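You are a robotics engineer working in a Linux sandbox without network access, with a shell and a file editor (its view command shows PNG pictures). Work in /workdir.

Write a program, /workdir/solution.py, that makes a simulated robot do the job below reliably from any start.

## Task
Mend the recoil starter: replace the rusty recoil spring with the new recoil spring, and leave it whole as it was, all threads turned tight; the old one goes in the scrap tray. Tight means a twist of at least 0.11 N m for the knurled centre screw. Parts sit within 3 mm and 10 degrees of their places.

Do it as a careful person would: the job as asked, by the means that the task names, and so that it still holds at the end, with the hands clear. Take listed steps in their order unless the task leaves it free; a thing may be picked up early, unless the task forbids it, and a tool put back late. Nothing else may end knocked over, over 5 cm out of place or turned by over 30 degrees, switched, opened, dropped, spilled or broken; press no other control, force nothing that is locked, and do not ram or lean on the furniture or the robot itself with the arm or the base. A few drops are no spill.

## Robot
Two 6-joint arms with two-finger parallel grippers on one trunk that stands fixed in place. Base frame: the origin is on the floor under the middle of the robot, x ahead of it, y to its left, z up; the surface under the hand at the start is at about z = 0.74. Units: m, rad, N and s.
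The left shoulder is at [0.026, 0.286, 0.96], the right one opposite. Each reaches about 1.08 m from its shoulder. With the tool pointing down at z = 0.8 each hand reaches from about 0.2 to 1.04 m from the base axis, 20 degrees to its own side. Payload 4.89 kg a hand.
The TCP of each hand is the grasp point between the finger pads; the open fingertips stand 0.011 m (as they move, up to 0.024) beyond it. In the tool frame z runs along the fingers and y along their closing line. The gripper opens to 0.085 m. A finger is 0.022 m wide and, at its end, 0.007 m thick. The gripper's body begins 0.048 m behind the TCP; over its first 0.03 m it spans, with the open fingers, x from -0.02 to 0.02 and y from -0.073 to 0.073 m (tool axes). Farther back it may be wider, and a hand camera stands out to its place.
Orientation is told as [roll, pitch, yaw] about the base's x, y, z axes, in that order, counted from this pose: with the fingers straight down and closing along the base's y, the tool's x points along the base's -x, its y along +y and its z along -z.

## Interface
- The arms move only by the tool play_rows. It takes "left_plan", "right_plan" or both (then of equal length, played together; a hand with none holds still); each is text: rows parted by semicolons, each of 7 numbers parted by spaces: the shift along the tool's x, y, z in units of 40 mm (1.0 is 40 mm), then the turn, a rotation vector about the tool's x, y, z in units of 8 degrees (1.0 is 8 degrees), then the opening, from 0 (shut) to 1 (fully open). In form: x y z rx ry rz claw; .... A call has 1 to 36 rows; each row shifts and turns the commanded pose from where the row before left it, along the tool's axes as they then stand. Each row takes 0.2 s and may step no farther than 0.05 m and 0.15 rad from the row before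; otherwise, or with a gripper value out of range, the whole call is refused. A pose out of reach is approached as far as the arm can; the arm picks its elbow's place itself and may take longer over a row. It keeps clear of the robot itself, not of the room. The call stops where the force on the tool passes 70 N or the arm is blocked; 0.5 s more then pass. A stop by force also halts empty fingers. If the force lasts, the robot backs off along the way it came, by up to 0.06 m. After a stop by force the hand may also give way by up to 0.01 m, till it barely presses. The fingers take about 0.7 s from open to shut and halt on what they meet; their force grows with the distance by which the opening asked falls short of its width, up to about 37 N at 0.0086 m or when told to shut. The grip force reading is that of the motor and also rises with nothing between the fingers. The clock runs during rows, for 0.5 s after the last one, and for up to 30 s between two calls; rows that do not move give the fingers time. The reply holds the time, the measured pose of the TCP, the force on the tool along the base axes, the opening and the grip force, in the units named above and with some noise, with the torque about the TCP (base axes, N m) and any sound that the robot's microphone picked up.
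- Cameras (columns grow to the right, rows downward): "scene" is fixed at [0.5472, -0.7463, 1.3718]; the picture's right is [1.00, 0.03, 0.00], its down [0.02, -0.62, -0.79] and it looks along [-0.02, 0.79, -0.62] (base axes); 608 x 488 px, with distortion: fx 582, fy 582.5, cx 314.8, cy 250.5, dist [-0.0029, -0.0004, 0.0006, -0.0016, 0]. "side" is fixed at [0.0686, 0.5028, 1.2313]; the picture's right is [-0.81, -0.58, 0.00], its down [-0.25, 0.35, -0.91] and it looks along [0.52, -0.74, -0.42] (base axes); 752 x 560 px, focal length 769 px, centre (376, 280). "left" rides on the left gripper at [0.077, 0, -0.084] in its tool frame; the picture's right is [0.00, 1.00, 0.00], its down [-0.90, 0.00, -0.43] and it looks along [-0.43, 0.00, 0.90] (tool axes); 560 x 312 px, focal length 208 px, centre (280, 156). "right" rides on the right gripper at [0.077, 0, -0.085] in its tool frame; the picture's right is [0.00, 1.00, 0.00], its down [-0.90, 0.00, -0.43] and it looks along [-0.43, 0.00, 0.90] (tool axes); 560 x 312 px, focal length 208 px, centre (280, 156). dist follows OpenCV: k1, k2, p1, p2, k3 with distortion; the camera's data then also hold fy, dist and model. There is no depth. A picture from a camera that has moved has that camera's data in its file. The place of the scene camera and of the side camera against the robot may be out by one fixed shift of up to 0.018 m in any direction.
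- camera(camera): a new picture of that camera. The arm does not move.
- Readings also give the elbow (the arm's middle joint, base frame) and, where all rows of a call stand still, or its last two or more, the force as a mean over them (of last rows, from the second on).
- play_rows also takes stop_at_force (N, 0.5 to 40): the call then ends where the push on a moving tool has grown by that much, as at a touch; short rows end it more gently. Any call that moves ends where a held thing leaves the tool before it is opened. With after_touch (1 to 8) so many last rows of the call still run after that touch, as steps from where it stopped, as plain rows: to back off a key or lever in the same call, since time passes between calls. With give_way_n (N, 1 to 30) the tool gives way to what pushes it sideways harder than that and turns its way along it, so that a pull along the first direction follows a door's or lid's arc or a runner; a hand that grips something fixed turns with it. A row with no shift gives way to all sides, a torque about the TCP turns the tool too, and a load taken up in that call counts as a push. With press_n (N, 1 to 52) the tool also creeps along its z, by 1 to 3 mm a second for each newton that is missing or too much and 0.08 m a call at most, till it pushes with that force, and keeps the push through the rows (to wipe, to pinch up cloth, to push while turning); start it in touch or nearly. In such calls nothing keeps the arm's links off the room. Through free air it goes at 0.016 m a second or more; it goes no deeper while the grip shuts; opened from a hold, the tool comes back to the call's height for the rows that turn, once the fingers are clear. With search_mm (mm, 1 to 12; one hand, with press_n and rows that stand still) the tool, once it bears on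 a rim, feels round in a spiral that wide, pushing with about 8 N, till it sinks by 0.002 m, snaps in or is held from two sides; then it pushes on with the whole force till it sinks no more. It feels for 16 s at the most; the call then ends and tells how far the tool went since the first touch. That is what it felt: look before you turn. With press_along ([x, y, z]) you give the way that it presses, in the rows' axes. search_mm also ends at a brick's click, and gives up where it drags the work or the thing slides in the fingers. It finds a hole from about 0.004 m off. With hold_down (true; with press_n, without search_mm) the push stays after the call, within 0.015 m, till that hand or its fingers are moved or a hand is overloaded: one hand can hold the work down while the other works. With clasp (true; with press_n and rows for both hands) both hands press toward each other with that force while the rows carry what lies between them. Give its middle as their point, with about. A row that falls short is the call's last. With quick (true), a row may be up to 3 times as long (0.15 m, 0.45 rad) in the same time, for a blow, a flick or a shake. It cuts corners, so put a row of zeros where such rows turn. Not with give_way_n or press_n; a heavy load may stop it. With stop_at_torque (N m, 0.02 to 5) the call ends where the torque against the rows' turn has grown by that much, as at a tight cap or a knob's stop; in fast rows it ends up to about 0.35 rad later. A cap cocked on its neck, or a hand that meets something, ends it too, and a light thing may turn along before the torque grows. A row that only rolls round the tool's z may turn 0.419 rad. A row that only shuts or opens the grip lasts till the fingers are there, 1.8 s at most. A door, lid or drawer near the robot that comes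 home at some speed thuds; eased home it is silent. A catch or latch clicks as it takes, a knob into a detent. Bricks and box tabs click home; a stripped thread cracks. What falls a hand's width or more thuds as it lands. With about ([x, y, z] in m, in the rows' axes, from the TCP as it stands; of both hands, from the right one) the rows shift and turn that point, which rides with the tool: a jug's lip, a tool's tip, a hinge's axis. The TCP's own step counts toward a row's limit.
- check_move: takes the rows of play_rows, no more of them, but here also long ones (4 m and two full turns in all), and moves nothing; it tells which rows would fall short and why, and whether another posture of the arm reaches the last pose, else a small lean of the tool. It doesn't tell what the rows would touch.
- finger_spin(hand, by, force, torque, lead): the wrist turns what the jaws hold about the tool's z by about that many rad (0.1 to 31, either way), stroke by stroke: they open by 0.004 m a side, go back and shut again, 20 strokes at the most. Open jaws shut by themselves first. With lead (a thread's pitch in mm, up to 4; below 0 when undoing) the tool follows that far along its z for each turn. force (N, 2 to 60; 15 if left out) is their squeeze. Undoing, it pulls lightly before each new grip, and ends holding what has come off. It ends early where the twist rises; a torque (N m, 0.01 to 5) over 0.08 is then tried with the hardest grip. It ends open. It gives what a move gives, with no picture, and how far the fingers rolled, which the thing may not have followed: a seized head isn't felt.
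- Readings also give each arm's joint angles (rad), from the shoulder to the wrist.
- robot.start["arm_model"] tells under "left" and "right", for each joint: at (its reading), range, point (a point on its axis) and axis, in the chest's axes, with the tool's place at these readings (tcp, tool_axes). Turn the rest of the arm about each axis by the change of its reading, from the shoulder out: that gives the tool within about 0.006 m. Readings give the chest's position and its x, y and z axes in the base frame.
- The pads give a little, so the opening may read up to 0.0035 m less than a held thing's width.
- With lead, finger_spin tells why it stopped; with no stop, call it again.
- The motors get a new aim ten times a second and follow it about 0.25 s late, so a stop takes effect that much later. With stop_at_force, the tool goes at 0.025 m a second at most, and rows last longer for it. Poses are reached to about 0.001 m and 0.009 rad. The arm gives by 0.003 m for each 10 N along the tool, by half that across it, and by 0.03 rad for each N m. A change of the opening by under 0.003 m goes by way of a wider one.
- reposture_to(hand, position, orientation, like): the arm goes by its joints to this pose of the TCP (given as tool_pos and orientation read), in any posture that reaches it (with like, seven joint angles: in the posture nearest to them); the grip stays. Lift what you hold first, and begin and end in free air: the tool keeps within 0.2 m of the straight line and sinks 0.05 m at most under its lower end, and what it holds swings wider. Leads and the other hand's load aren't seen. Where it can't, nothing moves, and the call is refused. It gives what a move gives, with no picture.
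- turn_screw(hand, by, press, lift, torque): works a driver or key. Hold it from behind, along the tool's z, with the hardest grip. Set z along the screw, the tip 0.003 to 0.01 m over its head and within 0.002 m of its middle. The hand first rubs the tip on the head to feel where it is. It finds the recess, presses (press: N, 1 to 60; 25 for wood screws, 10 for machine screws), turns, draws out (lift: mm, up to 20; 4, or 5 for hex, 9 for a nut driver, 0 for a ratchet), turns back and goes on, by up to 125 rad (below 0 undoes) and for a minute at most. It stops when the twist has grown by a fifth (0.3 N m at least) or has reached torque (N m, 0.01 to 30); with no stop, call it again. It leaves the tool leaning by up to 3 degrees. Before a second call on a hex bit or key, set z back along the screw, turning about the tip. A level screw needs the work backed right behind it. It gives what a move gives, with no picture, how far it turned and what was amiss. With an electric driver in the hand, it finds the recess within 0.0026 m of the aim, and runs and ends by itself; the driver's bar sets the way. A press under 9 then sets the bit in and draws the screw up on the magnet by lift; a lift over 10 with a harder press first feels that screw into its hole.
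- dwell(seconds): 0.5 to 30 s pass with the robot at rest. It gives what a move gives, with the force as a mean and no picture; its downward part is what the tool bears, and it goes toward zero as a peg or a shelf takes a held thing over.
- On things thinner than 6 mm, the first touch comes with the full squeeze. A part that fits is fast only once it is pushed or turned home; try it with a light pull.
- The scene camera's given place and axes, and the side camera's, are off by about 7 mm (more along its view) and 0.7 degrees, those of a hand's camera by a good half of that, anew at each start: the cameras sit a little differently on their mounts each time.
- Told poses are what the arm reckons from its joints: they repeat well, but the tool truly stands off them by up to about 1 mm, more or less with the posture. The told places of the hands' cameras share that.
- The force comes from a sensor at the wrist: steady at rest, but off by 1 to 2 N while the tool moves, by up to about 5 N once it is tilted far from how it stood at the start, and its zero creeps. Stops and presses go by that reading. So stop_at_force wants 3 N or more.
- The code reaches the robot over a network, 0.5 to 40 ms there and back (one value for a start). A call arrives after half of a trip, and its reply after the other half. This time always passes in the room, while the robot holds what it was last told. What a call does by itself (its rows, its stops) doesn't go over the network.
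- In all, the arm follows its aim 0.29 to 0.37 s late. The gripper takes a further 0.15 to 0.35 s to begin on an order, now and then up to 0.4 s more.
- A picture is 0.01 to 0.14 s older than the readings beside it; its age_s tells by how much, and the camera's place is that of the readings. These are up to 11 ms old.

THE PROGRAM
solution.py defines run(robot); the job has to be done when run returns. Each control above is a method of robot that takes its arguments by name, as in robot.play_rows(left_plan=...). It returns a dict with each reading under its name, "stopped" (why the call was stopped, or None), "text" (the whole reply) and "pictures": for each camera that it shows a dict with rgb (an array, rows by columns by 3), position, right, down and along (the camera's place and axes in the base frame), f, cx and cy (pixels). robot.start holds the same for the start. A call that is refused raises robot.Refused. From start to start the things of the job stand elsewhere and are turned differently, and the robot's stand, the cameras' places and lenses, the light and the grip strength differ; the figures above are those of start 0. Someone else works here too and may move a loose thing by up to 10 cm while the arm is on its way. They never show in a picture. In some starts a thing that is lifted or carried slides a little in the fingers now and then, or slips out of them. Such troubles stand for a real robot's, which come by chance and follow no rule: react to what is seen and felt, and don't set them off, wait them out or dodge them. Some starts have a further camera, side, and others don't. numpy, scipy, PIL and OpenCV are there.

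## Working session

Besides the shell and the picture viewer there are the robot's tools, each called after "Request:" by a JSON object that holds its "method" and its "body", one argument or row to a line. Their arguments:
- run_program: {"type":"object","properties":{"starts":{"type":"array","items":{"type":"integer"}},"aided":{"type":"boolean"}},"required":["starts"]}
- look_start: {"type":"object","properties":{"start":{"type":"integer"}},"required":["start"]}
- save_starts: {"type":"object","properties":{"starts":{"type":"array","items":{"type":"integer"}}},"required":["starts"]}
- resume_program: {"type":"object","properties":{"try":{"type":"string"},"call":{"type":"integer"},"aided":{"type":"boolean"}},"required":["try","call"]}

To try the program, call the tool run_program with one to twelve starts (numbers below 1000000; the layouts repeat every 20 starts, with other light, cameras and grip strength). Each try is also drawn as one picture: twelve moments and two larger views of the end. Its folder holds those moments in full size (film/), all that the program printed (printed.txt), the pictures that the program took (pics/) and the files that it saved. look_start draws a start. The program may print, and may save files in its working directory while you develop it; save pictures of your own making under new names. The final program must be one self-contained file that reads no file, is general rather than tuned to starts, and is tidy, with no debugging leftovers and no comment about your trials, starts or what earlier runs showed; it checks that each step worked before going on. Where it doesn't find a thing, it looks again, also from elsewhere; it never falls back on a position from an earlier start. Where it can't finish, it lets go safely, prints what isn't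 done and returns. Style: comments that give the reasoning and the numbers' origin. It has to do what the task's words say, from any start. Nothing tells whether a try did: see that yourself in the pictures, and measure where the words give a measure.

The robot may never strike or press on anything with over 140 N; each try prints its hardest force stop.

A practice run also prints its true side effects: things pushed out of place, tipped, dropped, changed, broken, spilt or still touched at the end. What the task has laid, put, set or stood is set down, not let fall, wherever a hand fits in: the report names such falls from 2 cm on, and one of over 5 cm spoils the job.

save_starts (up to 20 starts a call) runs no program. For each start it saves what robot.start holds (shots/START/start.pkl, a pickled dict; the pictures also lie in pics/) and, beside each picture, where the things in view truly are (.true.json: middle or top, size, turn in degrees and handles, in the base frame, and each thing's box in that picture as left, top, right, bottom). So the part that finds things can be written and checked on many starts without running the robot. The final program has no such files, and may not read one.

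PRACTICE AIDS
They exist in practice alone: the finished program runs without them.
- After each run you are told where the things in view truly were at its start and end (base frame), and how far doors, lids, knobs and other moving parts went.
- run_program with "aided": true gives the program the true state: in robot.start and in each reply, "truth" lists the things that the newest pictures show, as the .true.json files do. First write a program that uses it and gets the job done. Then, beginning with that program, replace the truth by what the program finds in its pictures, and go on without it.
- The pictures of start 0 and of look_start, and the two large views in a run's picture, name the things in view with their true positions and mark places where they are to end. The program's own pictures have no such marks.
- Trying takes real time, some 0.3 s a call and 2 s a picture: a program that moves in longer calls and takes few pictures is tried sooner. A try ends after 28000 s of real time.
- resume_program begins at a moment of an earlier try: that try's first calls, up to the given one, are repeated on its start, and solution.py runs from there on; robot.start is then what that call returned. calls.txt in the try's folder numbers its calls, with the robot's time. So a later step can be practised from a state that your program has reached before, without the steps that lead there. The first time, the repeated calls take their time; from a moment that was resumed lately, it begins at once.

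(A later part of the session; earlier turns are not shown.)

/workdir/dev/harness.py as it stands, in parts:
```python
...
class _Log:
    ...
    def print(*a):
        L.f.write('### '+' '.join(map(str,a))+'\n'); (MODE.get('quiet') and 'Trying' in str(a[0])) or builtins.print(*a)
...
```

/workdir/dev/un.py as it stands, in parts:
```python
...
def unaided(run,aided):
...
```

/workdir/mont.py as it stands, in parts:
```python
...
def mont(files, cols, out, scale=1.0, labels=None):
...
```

```bash
cd /workdir; sed -n 900,1420p main.py
```

```text
                        pose = SECOND_TESTS[part](views, pose)
                    self.seen[part] = pose
                    return pose, views[1]
                near = pose
        raise GiveUp(f"the {part.name} is nowhere to be seen within reach")

    def room_in_tray(self, xy):
        """How far xy is inside the tray's walls, along its length and along its width."""
        return TRAY_HALF - abs((xy[:2] - self.tray[:2]) @ about_z(self.tray[5])[:2, :2])

    def lies_in_tray(self, part):
        pose, view = self.hunt(part)
        tray = detect(view, TRAY, self.tray, 0.15)
        self.tray = self.tray if tray is None else tray
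        return tray is not None and self.room_in_tray(pose).min() > 0.015   # nearer the wall it would hang over it

    def survey(self):
        for arm in (self.arm, self.idle):
            arm.move_to_height(max(HIGH_Z, arm.tcp[2]))
        self.park(self.idle)
        starter = self.seek(STARTER, (0.6, 0.1))    # the search begins in the middle of the arm's reach
        if starter[1] * self.arm.side < -0.05:      # better reached by the other arm
            self.arm, self.idle = self.idle, self.arm
            self.park(self.idle)
        self.post = starter[:2]
        stand = self.seek(STAND, self.post)
        self.calibrate(starter, stand)
        self.seen = {part: self.post for part in (SCREW, CAM_PLATE, REEL, OLD_SPRING)}
        self.seen[COIL] = front = self.post - [0.1, 0]      # where to begin, should it ever have to be looked for
        self.bench = self.map_bench(front)
        self.tray = self.seek(TRAY, self.stand)
        self.seen[NEW_SPRING] = self.seek(NEW_SPRING, front)

    @staticmethod
    def park(arm):
        arm.travel(np.array([0.45, 0.55 * arm.side, HIGH_Z + 0.03]), DOWN)

    def calibrate(self, starter, stand):
        """Find the post and the camera's mount together. The starter is fixed, so whatever
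        seems to move as the wrist turns over it, or as the hand steps aside, is the mount's error."""
        arm = self.arm
        views = [self.look_down(starter)]
        starter, _ = fit(views, STARTER, starter, [0.02, 0.02, 0, 0, 0, 0.1], snap=24)
        for yaw in (math.pi / 2, -math.pi / 2):
            arm.travel(point(starter, LOW_Z - 0.01), about_z(yaw) @ DOWN)
            views.append(arm.look())
        views.append(self.look_down((starter[:2] + 2 * stand[:2]) / 3))
        starter, support = fit(views, STARTER, starter, [0.02, 0.02, 0, 0, 0, 0.1], (8, 5, 3, 2, 2), 24, calibrate=True)
        stand = detect(self.look_down(stand), STAND, stand, 0.03)
        if support < 0.6 or stand is None:
            arm.mount[:] = 0
            raise Setback("the close views do not bear out the view from high up")
        self.post, self.stand = starter[:2], stand[:2]

    def map_bench(self, near):
        """Cells of the bench, and how much bare room lies round each."""
        view, spot = next(self.views_from_high(near))
        plan = Plan(view, spot, 0.5, BENCH_Z, cell=0.005)
        bare = cv2.medianBlur(plan.has("wood").astype(np.uint8), 3)     # knots in the wood are no obstacle
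        return plan.xy, cv2.distanceTransform(np.pad(bare, 1), cv2.DIST_L2, 5)[1:-1, 1:-1] * plan.cell

    def roomy_spots(self, xy, room, needed):
        """Cells with room for the open hand: first those near the starter, on the robot's side of the leaflet."""
        reach = np.linalg.norm(xy - self.arm.base, axis=-1)
        cost = np.linalg.norm(xy - self.post, axis=-1) + 2 * np.maximum(self.beyond(xy) + 0.03, 0)
        cost += 10 * np.maximum(0.1 - room, 0)
        cost[(room < needed) | (reach < 0.3) | (reach > REACH)] = np.inf
        while np.isfinite(cost.min()):
            spot = xy.reshape(-1, 2)[cost.argmin()]
            yield spot
            cost[np.linalg.norm(xy - spot, axis=-1) < 0.03] = np.inf

    def bench_spot(self, part):
        if part not in self.spots:
            xy, room = self.bench
            spot = next(self.roomy_spots(xy, room, part.radius + 0.02), None)
            if spot is None:
                raise GiveUp(f"there is no room on the bench for the {part.name}")
            self.spots[part] = spot
            np.minimum(room, np.linalg.norm(xy - spot, axis=-1) - part.radius, out=room)
        return self.spots[part]

    def find_lane(self):
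        """A spot in front of the starter, and a heading along the bench, such that the hand can lean
        far over that way and somewhat back: bare for 0.16 m the one way and 0.1 m the other."""
        arm = self.arm
        xy, room = self.map_bench(self.post - [0.25, 0])
        room *= xy[..., 0] < self.post[0] - 0.15
        for needed in (0.06, 0.04):
            for way in (-arm.side, arm.side):
                heading = way * math.pi / 2
                along = np.min([np.roll(room, -int(way) * cells, 1) for cells in (-12, 0, 12, 24)], 0)
                for spot in self.roomy_spots(xy, along, needed):
                    if all(arm.reaches(point(spot, BENCH_Z + 0.02), aslant(heading, lean) @ DOWN)
                           for lean in (LEAN_IN_LANE, -LEAN_TO_TOPPLE)):
                        return spot, heading
        raise GiveUp("there is no room on the bench to turn a part over")

    # ------------------------------------------------------------ holding things

    def close_on(self, part, pose):
        self.arm.grip(0)
        axes = self.arm.axes
        self.held = Grip(part, axes.T @ (pose[:3] - self.arm.tcp), axes.T @ axes_of(pose), part.width)

    def holding(self):
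        """The pads give by up to 3.5 mm. Fingers that have lost a part may shut on the post, 14 mm thick."""
        return self.held is not None and -0.004 < self.arm.width - self.held.width < 0.003

    def check_grip(self):
        if not self.holding():
            raise Setback(f"the {self.held.part.name} is not in the fingers")

    def held_pose(self):
        return pose_of(self.arm.tcp + self.arm.axes @ self.held.place, self.arm.axes @ self.held.axes)

    def hand_for(self, place, axes):
        """The pose of the tool that gives the held part this place and these axes."""
        tool = axes @ self.held.axes.T
        return place - tool @ self.held.place, tool

    def reach_for(self, part, tcp, axes, short):
        """The last 20 mm to a part, along the fingers; they may stop so much short of their aim."""
        arm = self.arm
        arm.settle(tcp - 0.02 * axes[:, 2], axes)
        arm.move(tcp, axes, guard=TOUCH)
        if (tcp - arm.tcp) @ axes[:, 2] > short:
            raise Setback(f"the fingers stopped short of the {part.name}")

    def take(self, part):
        arm = self.arm
        arm.grip(part.opening)
        pose, view = self.locate(part)
        if part is REEL:
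            # The fingers go on its hub, between the pawls. Seen in line, the post hides the far pawl,
            # which skews their direction by up to 6 degrees; so it is taken from the side.
            aside = wrap(pawl_yaw(view, pose) + math.pi / 2, math.pi)
            yaw = pawl_yaw(self.look_down(pose, aside), pose)
        elif pose[2] == TRAY_FLOOR:     # they close along the nearest wall
            yaw = wrap(self.tray[5] + self.room_in_tray(pose).argmin() * math.pi / 2, math.pi)
        else:
            yaw = roomy_yaw(view, part, pose) if pose[2] == BENCH_Z else 0.0
        # Look again from just above: that is twice as exact, and shows whether it is still there.
        arm.move(point(pose, LOW_Z), about_z(yaw) @ DOWN)
        arm.settle(pose[:3] + (part.grip + 0.035) * UP, about_z(yaw) @ DOWN)
        if part is not COIL:        # from so near, each of its turns looks like its rim
            pose, view = self.sight(part, [(pose, 0.008, pose[2])])
        if pose is None or part is REEL and abs(wrap(pawl_yaw(view, pose) - yaw, math.pi)) > math.radians(10):
            raise Setback(f"the {part.name} is no longer as it was")
        if part is OLD_SPRING and apart(pose, self.post) < 0.006:
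            pose[:2] = self.post    # rust on red shows poorly, and the post holds it true
        pose[5] = yaw
        if part is REEL and self.reel_yaw is None:
            self.reel_yaw = yaw
        if part is REEL and pose[2] == BENCH_Z:
            pawls_show, coil_shows = riders(view, pose)
            if not pawls_show:
                raise GiveUp("a pawl has come off the rope reel")
            if self.coil_rides and (self.jolted or not coil_shows):
                self.take_coil_off(pose)
                return self.take(part)
        self.reach_for(part, pose[:3] + part.grip * UP, axes_of(pose) @ DOWN, short=0.003)
        self.close_on(part, pose)
        self.check_grip()

    def take_coil_off(self, reel):
        """After a jolt the coil may stand anywhere between the pawls, or be gone. The fingers
        find out by shutting there, and from then on the coil is moved by itself."""
        self.coil_rides = False
        pose = reel + [0, 0, COIL.seat - REEL.seat, 0, 0, 0]
        self.reach_for(COIL, pose[:3] + COIL.grip * UP, axes_of(reel) @ DOWN, short=0.003)
        self.close_on(COIL, pose)
        if self.holding():
            self.shift(COIL, self.onto_bench)
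        self.held = None
        self.withdraw()

    def lift(self):
        """Straight up, feeling for a snag, till the part passes 12 mm over the post."""
        part, pose = self.held.part, self.held_pose()
        rise = POST_TOP + 0.012 + part.hang(pose) - pose[2]
        if rise > 0.002:
            stopped = self.arm.move_to_height(self.arm.aim[0][2] + rise, guard=3 * TOUCH)
            self.check_grip()
            if stopped:
                raise Setback(f"the {part.name} does not lift freely")

    def carry(self, xy, axes=None):
        """Bring the held part over xy, level unless axes are given.
        It goes gently, as the pawls and the coil lie loose on the reel."""
        self.lift()
        now = self.held_pose()
        self.arm.move(*self.hand_for(point(xy, now[2]), about_z(now[5]) if axes is None else axes), step=0.02)
        self.check_grip()

    def lower(self, z):
        """Down till the part bears on something, short of driving the fingertips into the bench.
        Gives how far above z its place is then."""
        drop = min(self.held_pose()[2] - z + 0.005, self.arm.clearance)
        self.arm.move_to_height(self.arm.tcp[2] - drop, guard=TOUCH)
        self.check_grip()
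        return self.held_pose()[2] - z

    def lower_onto(self, floor):
        return self.lower(floor + self.held.part.hang(self.held_pose()))

    def let_go(self, width):
        if self.held is not None:
            self.seen[self.held.part] = self.held_pose()
        self.held = None
        self.arm.grip(width)

    def release(self):
        self.let_go(self.held.width + 0.014)
        self.arm.move(self.arm.tcp - 0.035 * self.arm.axes[:, 2], guard=2 * TOUCH)

    def expect(self, part, xy, z, within):
        if self.sight(part, [(xy, within, z)])[0] is None:
            raise Setback(f"the {part.name} does not show where it was put")

    def withdraw(self):
        """Set down what is held where it is, open the fingers, which may have shut on the post, and rise."""
        arm = self.arm
        if self.holding():
            arm.move_to_height(BENCH_Z, guard=TOUCH)
        if arm.claw == 0:
            self.let_go(max(arm.width + 0.014, 0.03))
        if arm.tcp[2] < LOW_Z - 0.002 and arm.move_to_height(LOW_Z, guard=3 * TOUCH):
            raise GiveUp("the hand is caught")

    def shift(self, part, put):
        """Take a part from wherever it is and put it away, afresh after each setback."""
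        failed_takes = failed_puts = 0
        for _ in range(12):
            try:
                if self.holding() and failed_puts >= 2:     # the grip itself may be at fault
                    failed_puts = 0
                    self.set_aside()
                if not self.holding():
                    self.withdraw()
                    failed_takes += 1
                    if failed_takes > 2:
                        if part is OLD_SPRING and self.lies_in_tray(part):
                            return      # it has fallen where it belongs, out of the fingers' way
                        self.set_upright(part, even_if_level=failed_takes > 3)
                    self.take(part)
                    failed_takes = failed_puts = 0
                put(part)
                return
            except Setback as setback:
                failed_puts += 1
                self.jolted |= part is REEL
                print(f"Trying again: {setback}.")
        raise GiveUp(f"the {part.name} could not be put in its place")

    def set_aside(self):
        part = self.held.part
        (self.into_stand if part is SCREW else self.onto_bench)(part)

    # ------------------------------------------------------------ parts that have fallen over

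    def set_upright(self, part, even_if_level):
        """Find a part however it lies, and turn it in stages till it stands on the bench or in its stand."""
        lane, twists = None, [0, math.pi / 2, math.pi / 4, -math.pi / 4]
        for _ in range(12):
            pose, view = self.hunt(part)
            standing = slant_of(axes_of(pose))[1] < part.square and any(
                apart(pose, xy) < within and abs(pose[2] - z) < 0.004 for xy, within, z in self.rests(part, pose))
            if standing and not even_if_level:
                return
            lane = self.find_lane() if lane is None else lane
            try:
                if self.turn_over(part, pose, view, lane, twists) == 0:
                    return
                even_if_level, twists = False, sorted(twists, key=abs)
            except Setback as setback:
                print(f"Trying again: {setback}.")
                twists.append(twists.pop(0))    # the fingers may find room another way round
            self.withdraw()
        raise GiveUp(f"the {part.name} cannot be set upright")

    def turn_over(self, part, pose, view, lane, twists):
        """Take a part with the hand leaning toward its top, put it down leaning the other way, and give
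        the tilt that it has then. Only the lane has room to lean far, so it may have to be laid there first."""
        spot, along = lane
        axis = axes_of(pose)[:, 2]
        middle = pose[:3] + part.middle * axis
        heading, tilt = slant_of(axes_of(pose))
        if len(part.body) == 1 and axis @ aslant(along, 0.3)[:, 2] < 0:     # either face may be up
            heading, tilt = heading + math.pi, math.pi - tilt
        in_lane = apart(pose, spot) < 0.04
        if abs(wrap(tilt, math.pi / 2)) < part.square:
            tilt = round(tilt / (math.pi / 2)) * math.pi / 2
        if tilt in (0, math.pi):
            heading = along if in_lane else roomy_yaw(view, part, pose)
        if tilt < LEAN_IN_CLUTTER + LEAN_BACK:
            lean, later = min(tilt, LEAN_IN_CLUTTER), 0
        elif part is REEL:
            raise GiveUp("the rope reel has fallen over and shed its pawls")
        elif in_lane and abs(wrap(heading - along)) < 0.4 and twists[0] == 0:
            back = LEAN_TO_TOPPLE if part.radius > 0.02 and tilt > 2 else LEAN_BACK     # a disc, upside down
            lean, later = LEAN_IN_LANE, max(0, tilt - LEAN_IN_LANE - back)
        else:
            lean, later = 0, tilt
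        if part is REEL:
            twists = [wrap(pawl_yaw(view, pose) - heading, math.pi)]
        lying = aslant(heading, tilt)
        ways = [aslant(heading, lean) @ about_z(twist) @ DOWN for twist in twists]
        self.take_fallen(part, pose_of(middle - part.middle * lying[:, 2], lying), ways,
                         aslant(heading, tilt - later)[:, 2])
        if part is SCREW and later == 0:
            self.insert(part, self.stand, SOCKET_TOP + SHANK, SOCKET_TOP, np.eye(3))
        else:
            self.carry(spot, aslant(along, later))
            self.lower_onto(BENCH_Z - 0.01)     # by touch, as it may not sit in the fingers as reckoned
        self.release()
        return later

    def take_fallen(self, part, pose, ways, later_up):
        """Grip a part with the tool's axes in the first of these ways that leaves the fingers room."""
        arm = self.arm
        for axes in ways:
            tcp, width = fallen_grip(part, pose, axes, later_up)
            if not (part is SCREW and apart(pose, self.post) < 0.07 and pose[2] < CAM_PLATE.seat):
                break
            # Beside the reel's hub, the pads are wide enough to keep 6 mm farther off it.
            tcp += 0.006 * np.sign((tcp[:2] - self.post) @ axes[:2, 0]) * axes[:, 0]
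            tips = [tcp + axes @ [x, side * (width / 2 + 0.007), tip_reach(width)]
                    for x in (-0.011, 0, 0.011) for side in (-1, 1)]
            if min(apart(tip, self.post) for tip in tips) > REEL.handle.radius + 0.002:
                break
        if not arm.reaches(tcp, axes):
            raise Setback(f"the arm cannot get at the {part.name} that way round")
        arm.grip(width + 0.014)
        arm.travel(point(tcp - 0.02 * axes[:, 2], max(LOW_Z, tcp[2] + 0.04)), axes)
        self.reach_for(part, tcp, axes, short=0.005)
        self.close_on(part, pose)
        if arm.width > 0.008:   # it may have swung round as the fingers shut
            self.held = self.held._replace(width=arm.width)
        self.check_grip()

    # ------------------------------------------------------------ putting things away

    def onto_bench(self, part):
        spot = self.bench_spot(part)
        self.carry(spot)
        if self.lower(BENCH_Z) > 0.006:
            del self.spots[part]
            raise Setback(f"something lies where the {part.name} was to go")
        self.release()
        self.expect(part, spot, BENCH_Z, 0.015)

    def insert(self, part, xy, mouth, seat, axes=None):
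        """Lower a part over a post or into a hole, which it meets at the height mouth."""
        self.carry(xy, axes)
        self.arm.settle(*self.hand_for(point(xy, mouth + 0.004), about_z(self.held_pose()[5])))
        for _ in range(4):
            if self.lower(seat) < 0.003:
                return
            self.arm.feel_for_hole()    # it bears on a rim, or on the step of the post
            self.check_grip()
        raise Setback(f"the {part.name} does not go home")

    def into_stand(self, part):
        self.insert(part, self.stand, SOCKET_TOP + SHANK, SOCKET_TOP, np.eye(3))
        self.release()
        self.expect(part, self.stand, SOCKET_TOP, 0.003)

    def onto_post(self, part):
        axes = None
        if part is REEL:    # turned as it was; its two pawls make a half turn the same
            now = self.held_pose()[5]
            axes = about_z(now + wrap(self.reel_yaw - now, math.pi))
        self.insert(part, self.post, POST_TOP, part.seat, axes)
        self.release()
        self.expect(part, self.post, part.seat, 0.003)

    def coil_onto_post(self, part):
        # The fingertips stay over the pawls, and the coil slides the last 8 mm down the post.
        self.insert(part, self.post, POST_TOP, part.seat + 0.013, about_z(self.reel_yaw))
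        self.release()

    def coil_home(self):
        if not self.coil_rides:
            self.shift(COIL, self.coil_onto_post)

    def tray_approach(self):
        """The held spring's axes, tilted no more than it takes to reach the tray's floor with 15 mm in hand."""
        if apart(self.tray, self.arm.base) < REACH:
            return np.eye(3)
        yaw = self.arm.bearing(self.tray)
        farther = point(self.tray, TRAY_FLOOR) + 0.015 * about_z(yaw)[:, 0]
        for lean in np.arange(0, 0.61, 0.05):
            if self.arm.reaches(*self.hand_for(farther, aslant(yaw, -lean))):
                return aslant(yaw, -lean)
        raise GiveUp("the scrap tray is out of reach")

    def into_tray(self, part):
        arm = self.arm
        self.lift()
        for _ in range(3):      # the tray is loose, so see that it is still under the hand
            self.carry(self.tray, self.tray_approach())
            view = arm.look()
            view.hide(part, self.held_pose())
            tray = detect(view, TRAY, self.tray, 0.15)
            if tray is None:
                self.onto_bench(part)
                self.tray = self.seek(TRAY, self.tray)
                raise Setback("the scrap tray was not where it had been")
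            moved, self.tray = apart(tray, self.tray), tray
            if moved < 0.008:
                break
        if self.lower_onto(TRAY_FLOOR) > 0.008:
            raise Setback("the rusty spring met something above the tray's floor")
        self.release()
        arm.move_to_height(LOW_Z + 0.03)
        view = arm.look()
        tray = detect(view, TRAY, self.tray, 0.15)
        self.tray = self.seek(TRAY, self.tray) if tray is None else tray
        if detect(view, part, self.tray, 0.05, TRAY_FLOOR) is None:
            raise Setback("the rusty spring does not show in the tray")

    # ------------------------------------------------------------ the screw's thread

    def straddle_screw(self):
        """Set the open fingers square about the screw's head, and give its pose.
        The wrist drifts while it spins, so this comes before each spell of turning."""
        self.let_go(SCREW.opening)
        pose = np.array([*self.post, SCREW.seat + np.clip(self.raised, 0, THREAD), 0, 0, 0])
        self.arm.move(point(self.post, self.arm.tcp[2]), DOWN)
        self.arm.settle(pose[:3] + SCREW.grip * UP, DOWN)
        return pose

    def unscrew(self):
        arm = self.arm
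        self.withdraw()
        self.hover(self.post)
        for _ in range(12):
            pose = self.straddle_screw()
            if self.raised > THREAD:    # it should be free: a light pull tells
                self.close_on(SCREW, pose)
                if not self.holding() or not arm.move_to_height(arm.tcp[2] + 0.005, guard=TOUCH):
                    return
                self.straddle_screw()
            # Past the thread's expected end go on by half turns, so that a free screw is not left rattling.
            angle = float(np.clip((THREAD - self.raised) / RISE_PER_RAD + 3, 3, 31))
            self.raised += arm.spin(-angle, force=30, torque=0.5) * RISE_PER_RAD
            if arm.claw == 0:           # it has come off, and is held
                self.raised = THREAD
                return self.close_on(SCREW, pose_of(arm.tcp - SCREW.grip * UP, arm.axes @ DOWN))
        raise GiveUp("the centre screw does not come off")

    def bears_twist(self):
        """Twist the screw slowly and feel whether it stands firm at more than the torque asked for."""
        arm = self.arm
        self.close_on(SCREW, self.straddle_screw())
        self.check_grip()
        stopped = arm.play(30 * [[0, 0, 0, 0, 0, 0.02 / math.radians(8)]], stop_at_torque=TIGHT)
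        arm.aim = arm.tcp, arm.axes
        self.let_go(SCREW.opening)
        return "torque" in (stopped or "")

    def screw_home(self):
        arm = self.arm
        if self.raised >= THREAD:
            self.shift(SCREW, lambda part: self.insert(part, self.post, POST_TOP + SHANK, part.seat + THREAD))
            self.raised, self.held, self.seen[SCREW] = THREAD, None, self.post
        for _ in range(8):
            if self.raised < THREAD:
                self.straddle_screw()
            self.raised -= arm.spin(31, force=15, torque=TIGHT) * RISE_PER_RAD
            if "nothing" in (arm.reading["stopped"] or ""):
                self.raised = THREAD
                raise Setback("the screw is not between the fingers")
            if arm.reading["stopped"] and self.raised < 0.0015 and self.bears_twist():
                return
        raise GiveUp("the centre screw does not come tight")

    def finish(self):
        """Set down whatever is still held, and take the hand clear."""
        try:
            if self.holding():
                self.set_aside()
        except (Setback, GiveUp) as trouble:
            print(f"The part in the fingers is set down where it is: {trouble}.")
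        self.withdraw()
        self.arm.move_to_height(max(self.arm.tcp[2], 1.0))


def persist(step):
    for _ in range(2):
        try:
            return step()
        except Setback as setback:
            print(f"Trying again: {setback}.")
    step()


def run(robot):
    job = Job(robot)
    steps = job.steps()
    try:
        while steps:
            persist(steps[0][1])
            steps.pop(0)
        print("The starter is mended, and the rusty spring is in the scrap tray.")
    except (Setback, GiveUp, robot.Refused) as trouble:
        print(f"Stopped: {trouble}. Not done: {'; '.join(name for name, _ in steps)}.")
    try:
        job.finish()
    except (Setback, GiveUp, robot.Refused) as trouble:
        print(f"The hand could not be taken clear: {trouble}.")
```

```bash
cd /workdir; cat dev/un.py; cat dev/u.py; cat mk.sh; cat dev/harness.py; ls dev; ls runs | tail -30; diff main.py dev/main_v8.py
```

```text
# views of an unaided try, with the tool pose recovered through an aided try of the same start
from u import *
import json
from PIL import Image
def unaided(run,aided):
    A=pickle.load(open(sorted(glob.glob('/workdir/runs/%s/c*.pkl'%aided))[-1],'rb')); P=A['pic']
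    C=np.array([P['right'],P['down'],P['along']]).T
    Rc=A['R'].T@C; pc=A['R'].T@(np.array(P['position'])-A['p'])
    out={}
    for f in sorted(glob.glob('/workdir/runs/%s/pics/*_left.png'%run)):
        J=json.load(open(f[:-3]+'json')); C=np.array([J['right'],J['down'],J['along']]).T
        R=C@Rc.T; p=np.array(J['position'])-R@pc
        pic=dict(J,rgb=np.array(Image.open(f).convert('RGB')))
        out[int(f.split('/')[-1][:3])]=dict(pic=pic,p=p,R=R,mount=A['mount'],post=A['post'],stand=A['stand'],f=f)
    return out
def view(D,w=0.085):
    D['v']=M.View(D['pic'],D['p'],D['R'],w,D['mount'].copy()); return D['v']
import sys,re,glob,pickle,math,numpy as np,cv2
sys.path.insert(0,'/workdir')
import main as M
from mont import mont
def pics(pat,key=''):
    for f in sorted(glob.glob('/workdir/runs/%s/log.txt'%pat)):
        for l in open(f):
            m=re.match(r'\s*(\d+) PIC (\S+)',l)
            if m and re.search(key,m[2]): yield f[:-7]+'c%03d.pkl'%int(m[1]),m[2]
def load(f):
    D=pickle.load(open(f,'rb')); D['f']=f
    D['v']=M.View(D['pic'],D['p'],D['R'],D['w'],D['mount'])
    return D
_H={}
def truth(f):
    d=f[:f.rindex('/')]
    if d not in _H: _H[d]=pickle.load(open(d+'/hist.pkl','rb'))
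    D=pickle.load(open(f,'rb'))
    k=[i for i,h in enumerate(_H[d]) if h[0]=='camera'][sorted(glob.glob(d+'/c*.pkl'),key=lambda x:int(re.findall(r'c(\d+)\.pkl',x)[0])).index(f)]
    return _H[d][k][2]
def tag(f): return f.split('/')[-2][0:3]+'_'+f.split('start')[-1].replace('.pkl','')
NM={'new spring':'new recoil spring','rusty spring':'rusty recoil spring','centre screw':'knurled centre screw'}
DZ={'new spring':.0065,'rusty spring':.0065,'rope reel':.018,'cam plate':.006,'centre screw':.001,'friction coil':.008}
def ht(p):
    a=M.axes_of(p)[:,2]; return round(math.degrees(math.atan2(a[1],a[0]))),round(math.degrees(math.acos(np.clip(a[2],-1,1))))
def err(part,p,T):
    t=T[NM.get(part.name,part.name)]
    return ((p[:3]+DZ[part.name]*M.axes_of(p)[:,2]-t['centre'])*1e3).round(1).tolist(),'z%.3f'%t['centre'][2],'head,tilt',ht(p),'true tilt',t.get('tilt'),'yaw',t.get('yaw')
def draw(D,part,p,half=45,size=270):
    v=D['v']; c=v.pixels(p[:3]); k=size/2/half
    A=np.array([[k,0,size/2-k*c[0]],[0,k,size/2-k*c[1]]]); im=cv2.warpAffine(D['pic']['rgb'],A,(size,size))
    for r in v.pixels(part.rims_at(p)):
        cv2.polylines(im,[cv2.convexHull((r@A[:,:2].T+A[:,2]).round().astype(np.int32))],True,(255,0,255),1)
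    return im
#!/bin/sh
(cat /workdir/main.py; echo; echo "MODE=dict($1)"; cat /workdir/dev/harness.py) > /workdir/solution.py && python3 -m py_compile /workdir/solution.py


# ======== development harness
_run = run
class _Log:
    def __init__(s, robot):
        s.r=robot; s.Refused=robot.Refused; s.T={}; s.n=0; s.k=0; s.last=robot.start; s.f=open('log.txt','w',buffering=1); s.job=None; s.plan={}
        s.upd(robot.start); s.start={k:v for k,v in robot.start.items() if k!='truth'}; s.hist=[]
    def upd(s, r):
        k=0
        for t in r.get('truth',[]):
            if 'centre' not in t: continue
            n=t['name']
            if 'pawl' in n: n+=str(k); k+=1
            s.T[n]=t
    def inject(s,n,kw,st,h):
        import random
        H=s.job.held
        if n!='play_rows' or H is None or H[0].name not in MODE.get('drop',()): return
        top=st.split('>')[0]
        if 'press_n' in kw or h+'_plan' not in kw or not st.endswith('move'): return
        key=(H[0].name,top)
        if top not in MODE.get('tops',('into_stand','onto_bench','into_tray','onto_post','screw_home')): return
        if key not in s.plan:
            s.plan[key]=[random.choices(['lift','carry','lower'],MODE.get('phases',(3,5,2)))[0] if random.random()<MODE.get('p',1) else None for _ in range(MODE.get('times',1))]
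        if not s.plan[key]: return
        ph='lift' if 'lift>' in st else 'lower' if ('lower>' in st or 'settle>' in st) else 'carry' if 'carry>' in st else None
        rows=kw[h+'_plan'].split(';')
        if ph is None or ph!=s.plan[key][0] or len(rows)<6: return
        s.plan[key].pop(0)
        k=random.randrange(0,min(len(rows)-4,MODE.get('kmax',99) if ph=='lift' else 99))
        if ph=='carry' and 'frac' in MODE: k=0; f=random.uniform(*MODE['frac']); R=[[float(v) for v in x.split()] for x in rows]; tot=np.sum(R,0)[:3]; u=tot/np.linalg.norm(tot); s.r.play_rows(**{h+'_plan':';'.join(['%f %f %f 0 0 0 0'%tuple(u*f/0.04/4)]*4)}); s.n+=1; rows=['0 0 0 0 0 0 0']*6
        op='%.4f'%((H.width+0.005)/0.085)
        if MODE.get('flip') and ph=='carry':
            pass
        if MODE.get('tip') and ph=='carry':
            a=random.uniform(*MODE['tip'])*random.choice((-1,1)); m=int(abs(a)/0.14)+1; cl=rows[0].split()[6]
            s.r.play_rows(**{h+'_plan':';'.join(rows[:k]+['0 0 0 %.4f 0 0 %s'%(a/m/math.radians(8),cl)]*m+['0 0 0 0 0 0 '+cl]*2)}); s.n+=1
            rows=['0 0 0 0 0 0 0']*6; k=0
        rows=rows[:k]+[' '.join(x.split()[:6]+[op]) for x in rows[k:k+4]]
        r=s.r.play_rows(**{**kw,h+'_plan':';'.join(rows)})
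        s.r.dwell(seconds=1.5)
        r=s.r.play_rows(**{h+'_plan':'0 0 0 0 0 0 0'}); s.n+=2; s.upd(r)
        r['stopped']='the held thing left the tool'
        nm={'new spring':'new recoil spring','rusty spring':'rusty recoil spring','centre screw':'knurled centre screw'}.get(H[0].name,H[0].name)
        names=[nm]+([x for x in s.T if 'pawl' in x or 'coil'==x[-4:]] if nm=='rope reel' else [])
        seen={t['name'] for t in r.get('truth',[])}
        s.f.write('### DROP call %d z%.0f %s %s %s %d/%d: '%(s.n,r[h+'_tool_pos'][2]*1e3,H[0].name,top,ph,k,len(kw[h+'_plan'].split(';'))-2)+'; '.join('%s%s z%.0f tilt %s yaw %s'%('' if x.rstrip('01') in seen else '?',((np.array(s.T[x]['centre'][:2])-s.job.post)*1e3).round().tolist(),s.T[x]['centre'][2]*1e3,s.T[x].get('tilt'),s.T[x].get('yaw')) for x in names if x in s.T)+'\n')
        return r
    def __getattr__(s, n):
        import pickle,inspect
        f=getattr(s.r,n)
        def g(**kw):
            st=[x.function for x in inspect.stack(0)[1:]]
            st='>'.join(x for x in reversed(st[:st.index('run')]) if x not in('<lambda>','play','shift','persist','<genexpr>','<module>'))
            h=s.job.arm.hand
            r=s.inject(n,kw,st,h) or f(**kw); s.upd(r); s.n+=1
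            if n=='camera':
                a=s.job.arm
                pickle.dump({'pic':r['pictures'][kw['camera']],'p':a.tcp,'R':a.axes,'w':a.width,'truth':r.get('truth'),'mount':a.mount.copy(),'post':s.job.post,'stand':s.job.stand,'tray':s.job.tray,'st':st,'held':s.job.held and (s.job.held[0].name,*s.job.held[1:])},open('c%03d.pkl'%s.n,'wb'))
                s.f.write('%3d PIC %s\n'%(s.n,st))
            elif n!='check_move':
                p=np.array(r[h+'_tool_pos']); o=r[h+'_orientation']; R=about_z(o[2])@turn([0,o[1],0])@turn([o[0],0,0])@DOWN
                l='%3d %6.1f %s p%s o%s w%.1f F%s'%(s.n,r['time_s'],st,(p*1e3).round(1).tolist(),np.round(o,2).tolist(),r[h+'_grip_width']*1e3,r[h+'_ft_force'])
                H=s.job.held
                if H is not None:
                    nm,dz={'new spring':('new recoil spring',.0065),'rusty spring':('rusty recoil spring',.0065),'rope reel':('rope reel',.018),'cam plate':('cam plate',.006),'centre screw':('knurled centre screw',.001),'friction coil':('friction coil',.008)}.get(H[0].name,('',0))
                    if nm in s.T:
                        t=s.T[nm]; b=np.array(t['centre'])-dz*(R@H[2])[:,2]
                        l+=' HELD %s true%s est%s tilt %s/%.0f'%(nm[:5],((R.T@(b-p))*1e3).round(1).tolist(),(H[1]*1e3).round(1).tolist(),t.get('tilt'),math.degrees(np.linalg.norm(pose_of(p,R@H[2])[3:5])))
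                if MODE.get('yaw'): l+=' YAW '+' '.join('%s'%s.T[x].get('yaw') for x in s.T if 'reel' in x or 'pawl' in x)+' want %s'%(s.job.reel_yaw and round(math.degrees(s.job.reel_yaw),1))+(' est %.1f'%math.degrees(pose_of(p,R@H[2])[5]) if H is not None else '')
                ex=[x for x in r['text'].split('\n') if 'joints allow' not in x and not x.startswith(('left_','right_','chest','time','strokes','stops so far'))]
                if ex: l+=' !! '+' | '.join(ex)[:420]
                s.f.write(l+'\n')
            s.hist.append((n,st,dict(s.T)))
            return {k:v for k,v in r.items() if k!='truth'}
        return g
def run(robot):
    import builtins,pickle,traceback
    global Job,print,fallen_pose,detect,fit
    FP,DE,FI=fallen_pose,detect,fit
    sup=[]
    def fit(*a,**k):
        r=FI(*a,**k); sup.append(r[1]); return r
    def detect(view,thing,near,within,z=BENCH_Z):
        sup.clear(); p=DE(view,thing,near,within,z)
        L.f.write('    DET %s z%.3f sup %s off %s\n'%(thing.name,z,'%.2f'%max(sup) if sup else '-',p is not None and '%.1f'%(apart(p,near)*1e3))); return p
    def fallen_pose(views,part,near,within,ro=()):
        p,a=FP(views,part,near,within,ro)
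        nm,dz={'new spring':('new recoil spring',.0065),'rusty spring':('rusty recoil spring',.0065),'rope reel':('rope reel',.018),'cam plate':('cam plate',.006),'centre screw':('knurled centre screw',.001),'friction coil':('friction coil',.008)}[part.name]
        t=L.T.get(nm)
        pickle.dump((part.name,np.array(near),within,len(views),t),open('f%03d.pkl'%L.n,'wb'))
        L.f.write('### FALLEN %d %s views %d like %.2f '%(L.n,part.name,len(views),a)+('' if p is None or t is None else 'err %s slant %s true %s z%.0f tilt %s'%(((p[:3]+dz*axes_of(p)[:,2]-t['centre'])*1e3).round(1).tolist(),np.degrees(slant_of(axes_of(p))).round().tolist(),((np.array(t['centre'][:2])-L.job.post)*1e3).round().tolist(),t['centre'][2]*1e3,t.get('tilt')))+'\n')
        return p,a
    L=_Log(robot); J=Job
    def mk(r):
        L.job=J(r)
        if 'steps' in MODE:
            S=L.job.steps(); L.job.steps=lambda:[S[i] if isinstance(i,int) else (i,lambda i=i:eval(i,globals(),{'j':L.job})) for i in MODE['steps']]
        return L.job
    Job=mk
    def print(*a):
        L.f.write('### '+' '.join(map(str,a))+'\n'); (MODE.get('quiet') and 'Trying' in str(a[0])) or builtins.print(*a)
    try: _run(L)
    except Exception: print(traceback.format_exc())
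    finally:
        Job=J; fallen_pose,detect,fit=FP,DE,FI
        L.f.write('post %s stand %s mount %s spots %s\n'%(L.job.post,L.job.stand,L.job.arm.mount.round(4),{k.name:v.round(3).tolist() for k,v in L.job.spots.items()}))
        pickle.dump(L.hist,open('hist.pkl','wb'))
aided2_solution.py
coilviews.pkl
det.py
harness.py
main_v1.py
main_v2.py
main_v3.py
main_v4.py
main_v5.py
main_v6.py
main_v7.py
main_v8.py
mounts.pkl
o1.txt
o2.txt
o3.txt
o4.txt
t1.py
t10.py
t11.py
t12.py
t13.py
t14.py
t15.py
t16.py
t17.py
t18.py
t19.py
t2.py
t20.py
t21.py
t22.py
t23.py
t3.py
t30.py
t31.py
t4.py
t5.py
t6.py
t7.py
t8.py
t9.py
tr.py
u.py
un.py
v1.py
v2.py
v3.py
vis.py
059_start442
059_start443
059_start444
059_start445
059_start446
059_start447
059_start448
059_start449
060_start450
060_start451
060_start452
060_start453
060_start454
060_start455
060_start456
060_start457
060_start458
060_start459
061_start460
061_start461
061_start462
061_start463
061_start464
061_start465
061_start466
061_start467
061_start468
061_start469
062_start460
062_start464
134c134
<     "shiny": lambda r, y, v: (r > -0.13) & (r < 0.26) & (abs(y) < 0.15),    # mirrors the red housing or the bench
---
>     "shiny": lambda r, y, v: (abs(r) < 0.13) & (abs(y) < 0.14),     # takes on some of the colour round it
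487c487
<     """The pose of a part that may lie any way up, but at none of the places ruled out; and its likeness."""
---
>     """The pose of a part that may lie any way up, and its likeness."""
497,498c497
<         barred = any(apart(pose, place) < 0.025 for place in ruled_out)
<         return 3 * (pose[2] - part.hang(pose)) - (0 if barred else likeness(views, part, pose))
---
>         return 3 * (pose[2] - part.hang(pose)) - likeness(views, part, pose)
794,803c793,794
<     def look_round(self, xy, z):
<         """Three views from one place of the hand, with the camera on three sides of it."""
<         views = []
<         for yaw in (-math.pi / 2, 0, math.pi / 2):
<             self.arm.travel(point(self.arm.within(xy, REACH), z), about_z(yaw) @ DOWN)
<             views.append(self.arm.look())
<         return views
< 
<     def vantages(self, near):
<         """Spots of the bench, first near and then elsewhere, each with the place from which to look at it."""
---
>     def views_from_high(self, near):
>         """Views of the bench, first about near and then from elsewhere, each with the spot it is aimed at."""
806c797
<         for ahead, aside in [(0, 0), (-0.2, 0), (-0.2, -0.3), (-0.2, 0.3), (0, -0.3), (0, 0.3), (0.2, 0), (0.2, -0.3)]:
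---
>         for ahead, aside in [(0, 0), (-0.2, 0), (0.2, 0), (0, -0.3), (0, 0.3), (-0.2, -0.3), (0.2, -0.3)]:
809,815c800,803
<             yield spot, arm.within([max(spot[0], 0.3), arm.side * max(arm.side * spot[1], -0.25)], 0.76)
< 
<     def views_from_high(self, near):
<         for spot, xy in self.vantages(near):
<             yaw = self.arm.bearing(spot) if apart(xy, spot) > 0.1 else 0
<             self.arm.travel(point(xy, HIGH_Z), about_z(yaw) @ DOWN)
<             yield self.arm.look(), spot
---
>             xy = arm.within([max(spot[0], 0.3), arm.side * max(arm.side * spot[1], -0.25)], 0.76)
>             yaw = arm.bearing(spot) if apart(xy, spot) > 0.1 else 0
>             arm.travel(point(xy, HIGH_Z), about_z(yaw) @ DOWN)
>             yield arm.look(), spot
859c847
<         """Whether a find is worth following: no pawl, in reach and no picture on the leaflet."""
---
>         """Whether a find is worth following: no known look-alike, in reach and no picture on the leaflet."""
861c849,851
<             return False
---
>             return False    # a pawl
>         if part is COIL and apart(pose, self.stand) < 0.04:
>             return False    # the screw
866,869d855
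<     def look_alikes(self, part):
<         """Where the parts lie that may be taken for this one: the spring's back is a steel disc like the cam plate."""
<         return [self.seen[other] for other in {NEW_SPRING: [CAM_PLATE], COIL: [SCREW]}.get(part, [])]
< 
872c858
<         near, ruled_out = self.seen[part], self.look_alikes(part)
---
>         near = self.seen[part]
874,879c860,864
<         for _, xy in self.vantages(near):
<             views = self.look_round(xy, HIGH_Z)
<             for _ in range(3):
<                 pose, alike = fallen_pose(views, part, xy, 0.35, ruled_out)
<                 if alike < 0.35:
<                     break
---
>         views, ruled_out = [], []
>         for view, _ in self.views_from_high(near):
>             views.append(view)
>             pose, alike = fallen_pose(views, part, near, 0.4, ruled_out)
>             if alike > 0.35:
890,891c875,876
<                 views = self.look_round(xy, LOW_Z)
<                 pose, alike = fallen_pose(views, part, near, 0.15, self.look_alikes(part))
---
>                 views = [self.look_down(xy, yaw) for yaw in (-math.pi / 2, 0, math.pi / 2)]
>                 pose, alike = fallen_pose(views, part, near, 0.15)
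```

```bash
cd /workdir/dev; cat ../mont.py; cat ../runs/061_start464/printed.txt | head -40; sed -n 150,200p ../runs/061_start464/calls.txt | cut -c1-200; ls ../runs/061_start464/pics | wc -l; cat t31.py; cat t21.py
```

```text
import sys, numpy as np
from PIL import Image, ImageDraw
def mont(files, cols, out, scale=1.0, labels=None):
    ims=[Image.open(f).convert('RGB') if isinstance(f,str) else Image.fromarray(f) for f in files]
    ims=[i.resize((int(i.width*scale),int(i.height*scale)),Image.LANCZOS) for i in ims]
    w=max(i.width for i in ims);h=max(i.height for i in ims)
    rows=(len(ims)+cols-1)//cols
    M=Image.new('RGB',(w*cols,h*rows))
    d=ImageDraw.Draw(M)
    for k,i in enumerate(ims):
        M.paste(i,((k%cols)*w,(k//cols)*h))
        d.text(((k%cols)*w+3,(k//cols)*h+3),str(labels[k] if labels else k),fill=(255,255,0))
    M.save(out)
if __name__=='__main__':
    mont(sys.argv[4:],int(sys.argv[2]),sys.argv[1],float(sys.argv[3]))
Trying again: stopped in row 9 (left hand): the held thing left the tool; the commanded pose is now the measured one.
Trying again: the new spring does not stand where it was.
Trying again: the new spring does not stand where it was.
Trying again: the new spring is not in the fingers.
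Trying again: stopped in row 14 (left hand): the held thing left the tool; the commanded pose is now the measured one.
Trying again: the new spring is not in the fingers.
Trying again: stopped in row 17 (left hand): the held thing left the tool; the commanded pose is now the measured one.
Stopped: the new spring cannot be set upright. Not done: fit the new spring; put the reel back; see that the friction coil is on the post; put the cam plate back; put the screw back and turn it tight.
150 486.5 s play_rows
151 486.5 s camera
152 488.8 s play_rows
153 488.8 s camera
154 491.1 s play_rows
155 492.0 s play_rows
156 493.2 s play_rows
157 493.2 s camera
158 495.6 s play_rows
159 495.6 s camera
160 497.9 s play_rows
161 499.1 s play_rows
162 502.6 s play_rows
163 502.6 s camera
164 506.1 s play_rows
165 506.1 s camera
166 509.6 s play_rows
167 509.6 s camera
168 517.0 s play_rows
169 517.0 s camera
170 520.5 s play_rows
171 520.5 s camera
172 524.0 s play_rows
173 524.0 s camera
174 527.0 s play_rows
175 529.6 s play_rows
176 533.1 s play_rows
177 533.1 s camera
178 533.1 s check_move
179 533.1 s check_move
180 533.2 s check_move
181 533.2 s check_move
182 533.2 s check_move
183 533.2 s check_move
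184 533.2 s check_move
185 533.2 s check_move
186 533.2 s check_move
187 534.5 s play_rows
188 537.1 s play_rows
189 539.8 s play_rows
190 544.8 s play_rows
191 546.1 s play_rows
192 547.4 s play_rows
193 549.4 s play_rows
194 551.1 s play_rows
195 555.9 s play_rows
196 559.4 s play_rows
197 564.1 s play_rows
198 565.4 s play_rows
199 567.9 s play_rows
200 572.1 s play_rows
150
from u import *
import collections
R=collections.defaultdict(list)
for pat in ('03*','04*','05*'):
  for f in sorted(glob.glob('/workdir/runs/%s/log.txt'%pat)):
    L=open(f).read().split('\n')
    for a,b in zip(L,L[1:]):
        m=re.match(r'\s*(\d+) PIC (\S+)',a)
        if not (m and 'DET rope reel' in b and m[2].startswith('take')): continue
        g=f[:-7]+'c%03d.pkl'%int(m[1])
        try: D=load(g); T=truth(g)
        except Exception as e: continue
        t=T['rope reel']
        if t.get('tilt',0)>2: continue
        reel=np.r_[np.array(t['centre'])-[0,0,.018],0,0,0]
        p=M.detect(D['v'],M.REEL,reel,0.01,reel[2])
        if p is None: continue
        try: y=M.pawl_yaw(D['v'],p)
        except M.Setback: continue
        e=math.degrees(M.wrap(y-math.radians(t['yaw']),math.pi))
        hy=math.atan2(-D['R'][1,0],-D['R'][0,0])
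        across=abs(M.wrap(hy-y,math.pi))>1.2
        R[('post' if reel[2]>.76 else 'bench','across' if across else 'inline','locate' if 'locate' in m[2] else 'close')].append(e)
        if abs(e)>7: print(tag(g),round(e),t)
for k,v in R.items(): print(k,len(v),'mean %.1f sd %.1f min %.1f max %.1f'%(np.mean(v),np.std(v),min(v),max(v)))
from u import *
import importlib.util
sp=importlib.util.spec_from_file_location('old','/workdir/dev/main_v5.py'); O=importlib.util.module_from_spec(sp); sp.loader.exec_module(O)
from multiprocessing import Pool
def parts(m): return {p.name:p for p in (m.SCREW,m.CAM_PLATE,m.REEL,m.OLD_SPRING,m.NEW_SPRING,m.COIL)}
def one(f):
    name,near,within,nv,t=pickle.load(open(f,'rb'))
    if within>0.2 or t is None: return None
    n=int(f[-7:-4]); d=f[:f.rindex('/')]
    cs=[c for c in sorted(glob.glob(d+'/c*.pkl')) if int(c[-7:-4])<=n][-3:]
    Ds=[pickle.load(open(c,'rb')) for c in cs]
    out=[]
    for m in (O,M):
        vs=[m.View(D['pic'],D['p'],D['R'],D['w'],D['mount']) for D in Ds]; part=parts(m)[name]
        p,a=m.fallen_pose(vs,part,near,within)
        if p is None: out.append((0,999,0)); continue
        if m is M and part is M.SCREW: p=M.screw_pose(vs,p)
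        out.append((round(a,2),round(float(np.linalg.norm(p[:3]+DZ[name]*m.axes_of(p)[:,2]-t['centre']))*1e3),ht(p)[1]))
    return tag(f),name,t.get('tilt'),out
if __name__=='__main__':
    fs=sorted(glob.glob('/workdir/runs/%s/f*.pkl'%sys.argv[1]))
    R=[r for r in Pool(2).map(one,fs) if r]
    print(len(R))
    for r in R:
        a,b=r[3]
        if abs(a[0]-b[0])>0.04 or abs(a[1]-b[1])>3 or abs(a[2]-b[2])>20: print(r)
```

```bash
cd /workdir/dev; cat > t32.py <<'E'
from un import *
U=unaided('061_start464','062_start464')
ks=sorted(U); print([k for k in ks if 150<k<215])
for k in ks:
    if 165<k<200: print(k,U[k]['p'].round(3))
mont([U[k]['pic']['rgb'] for k in ks if 170<k<200],3,'/tmp/a.png',1.0,[k for k in ks if 170<k<200])
E
python3 t32.py
```

```text
[153, 157, 160, 173, 175, 180, 182, 186, 188, 190, 192, 195, 197, 201]
173 [0.51  0.119 0.88 ]
175 [0.51  0.119 0.881]
180 [0.509 0.12  0.881]
182 [0.509 0.119 0.881]
186 [0.508 0.119 0.88 ]
188 [0.509 0.12  0.881]
190 [0.508 0.12  0.881]
192 [0.435 0.295 0.881]
195 [0.435 0.296 0.881]
197 [0.434 0.297 0.881]
```

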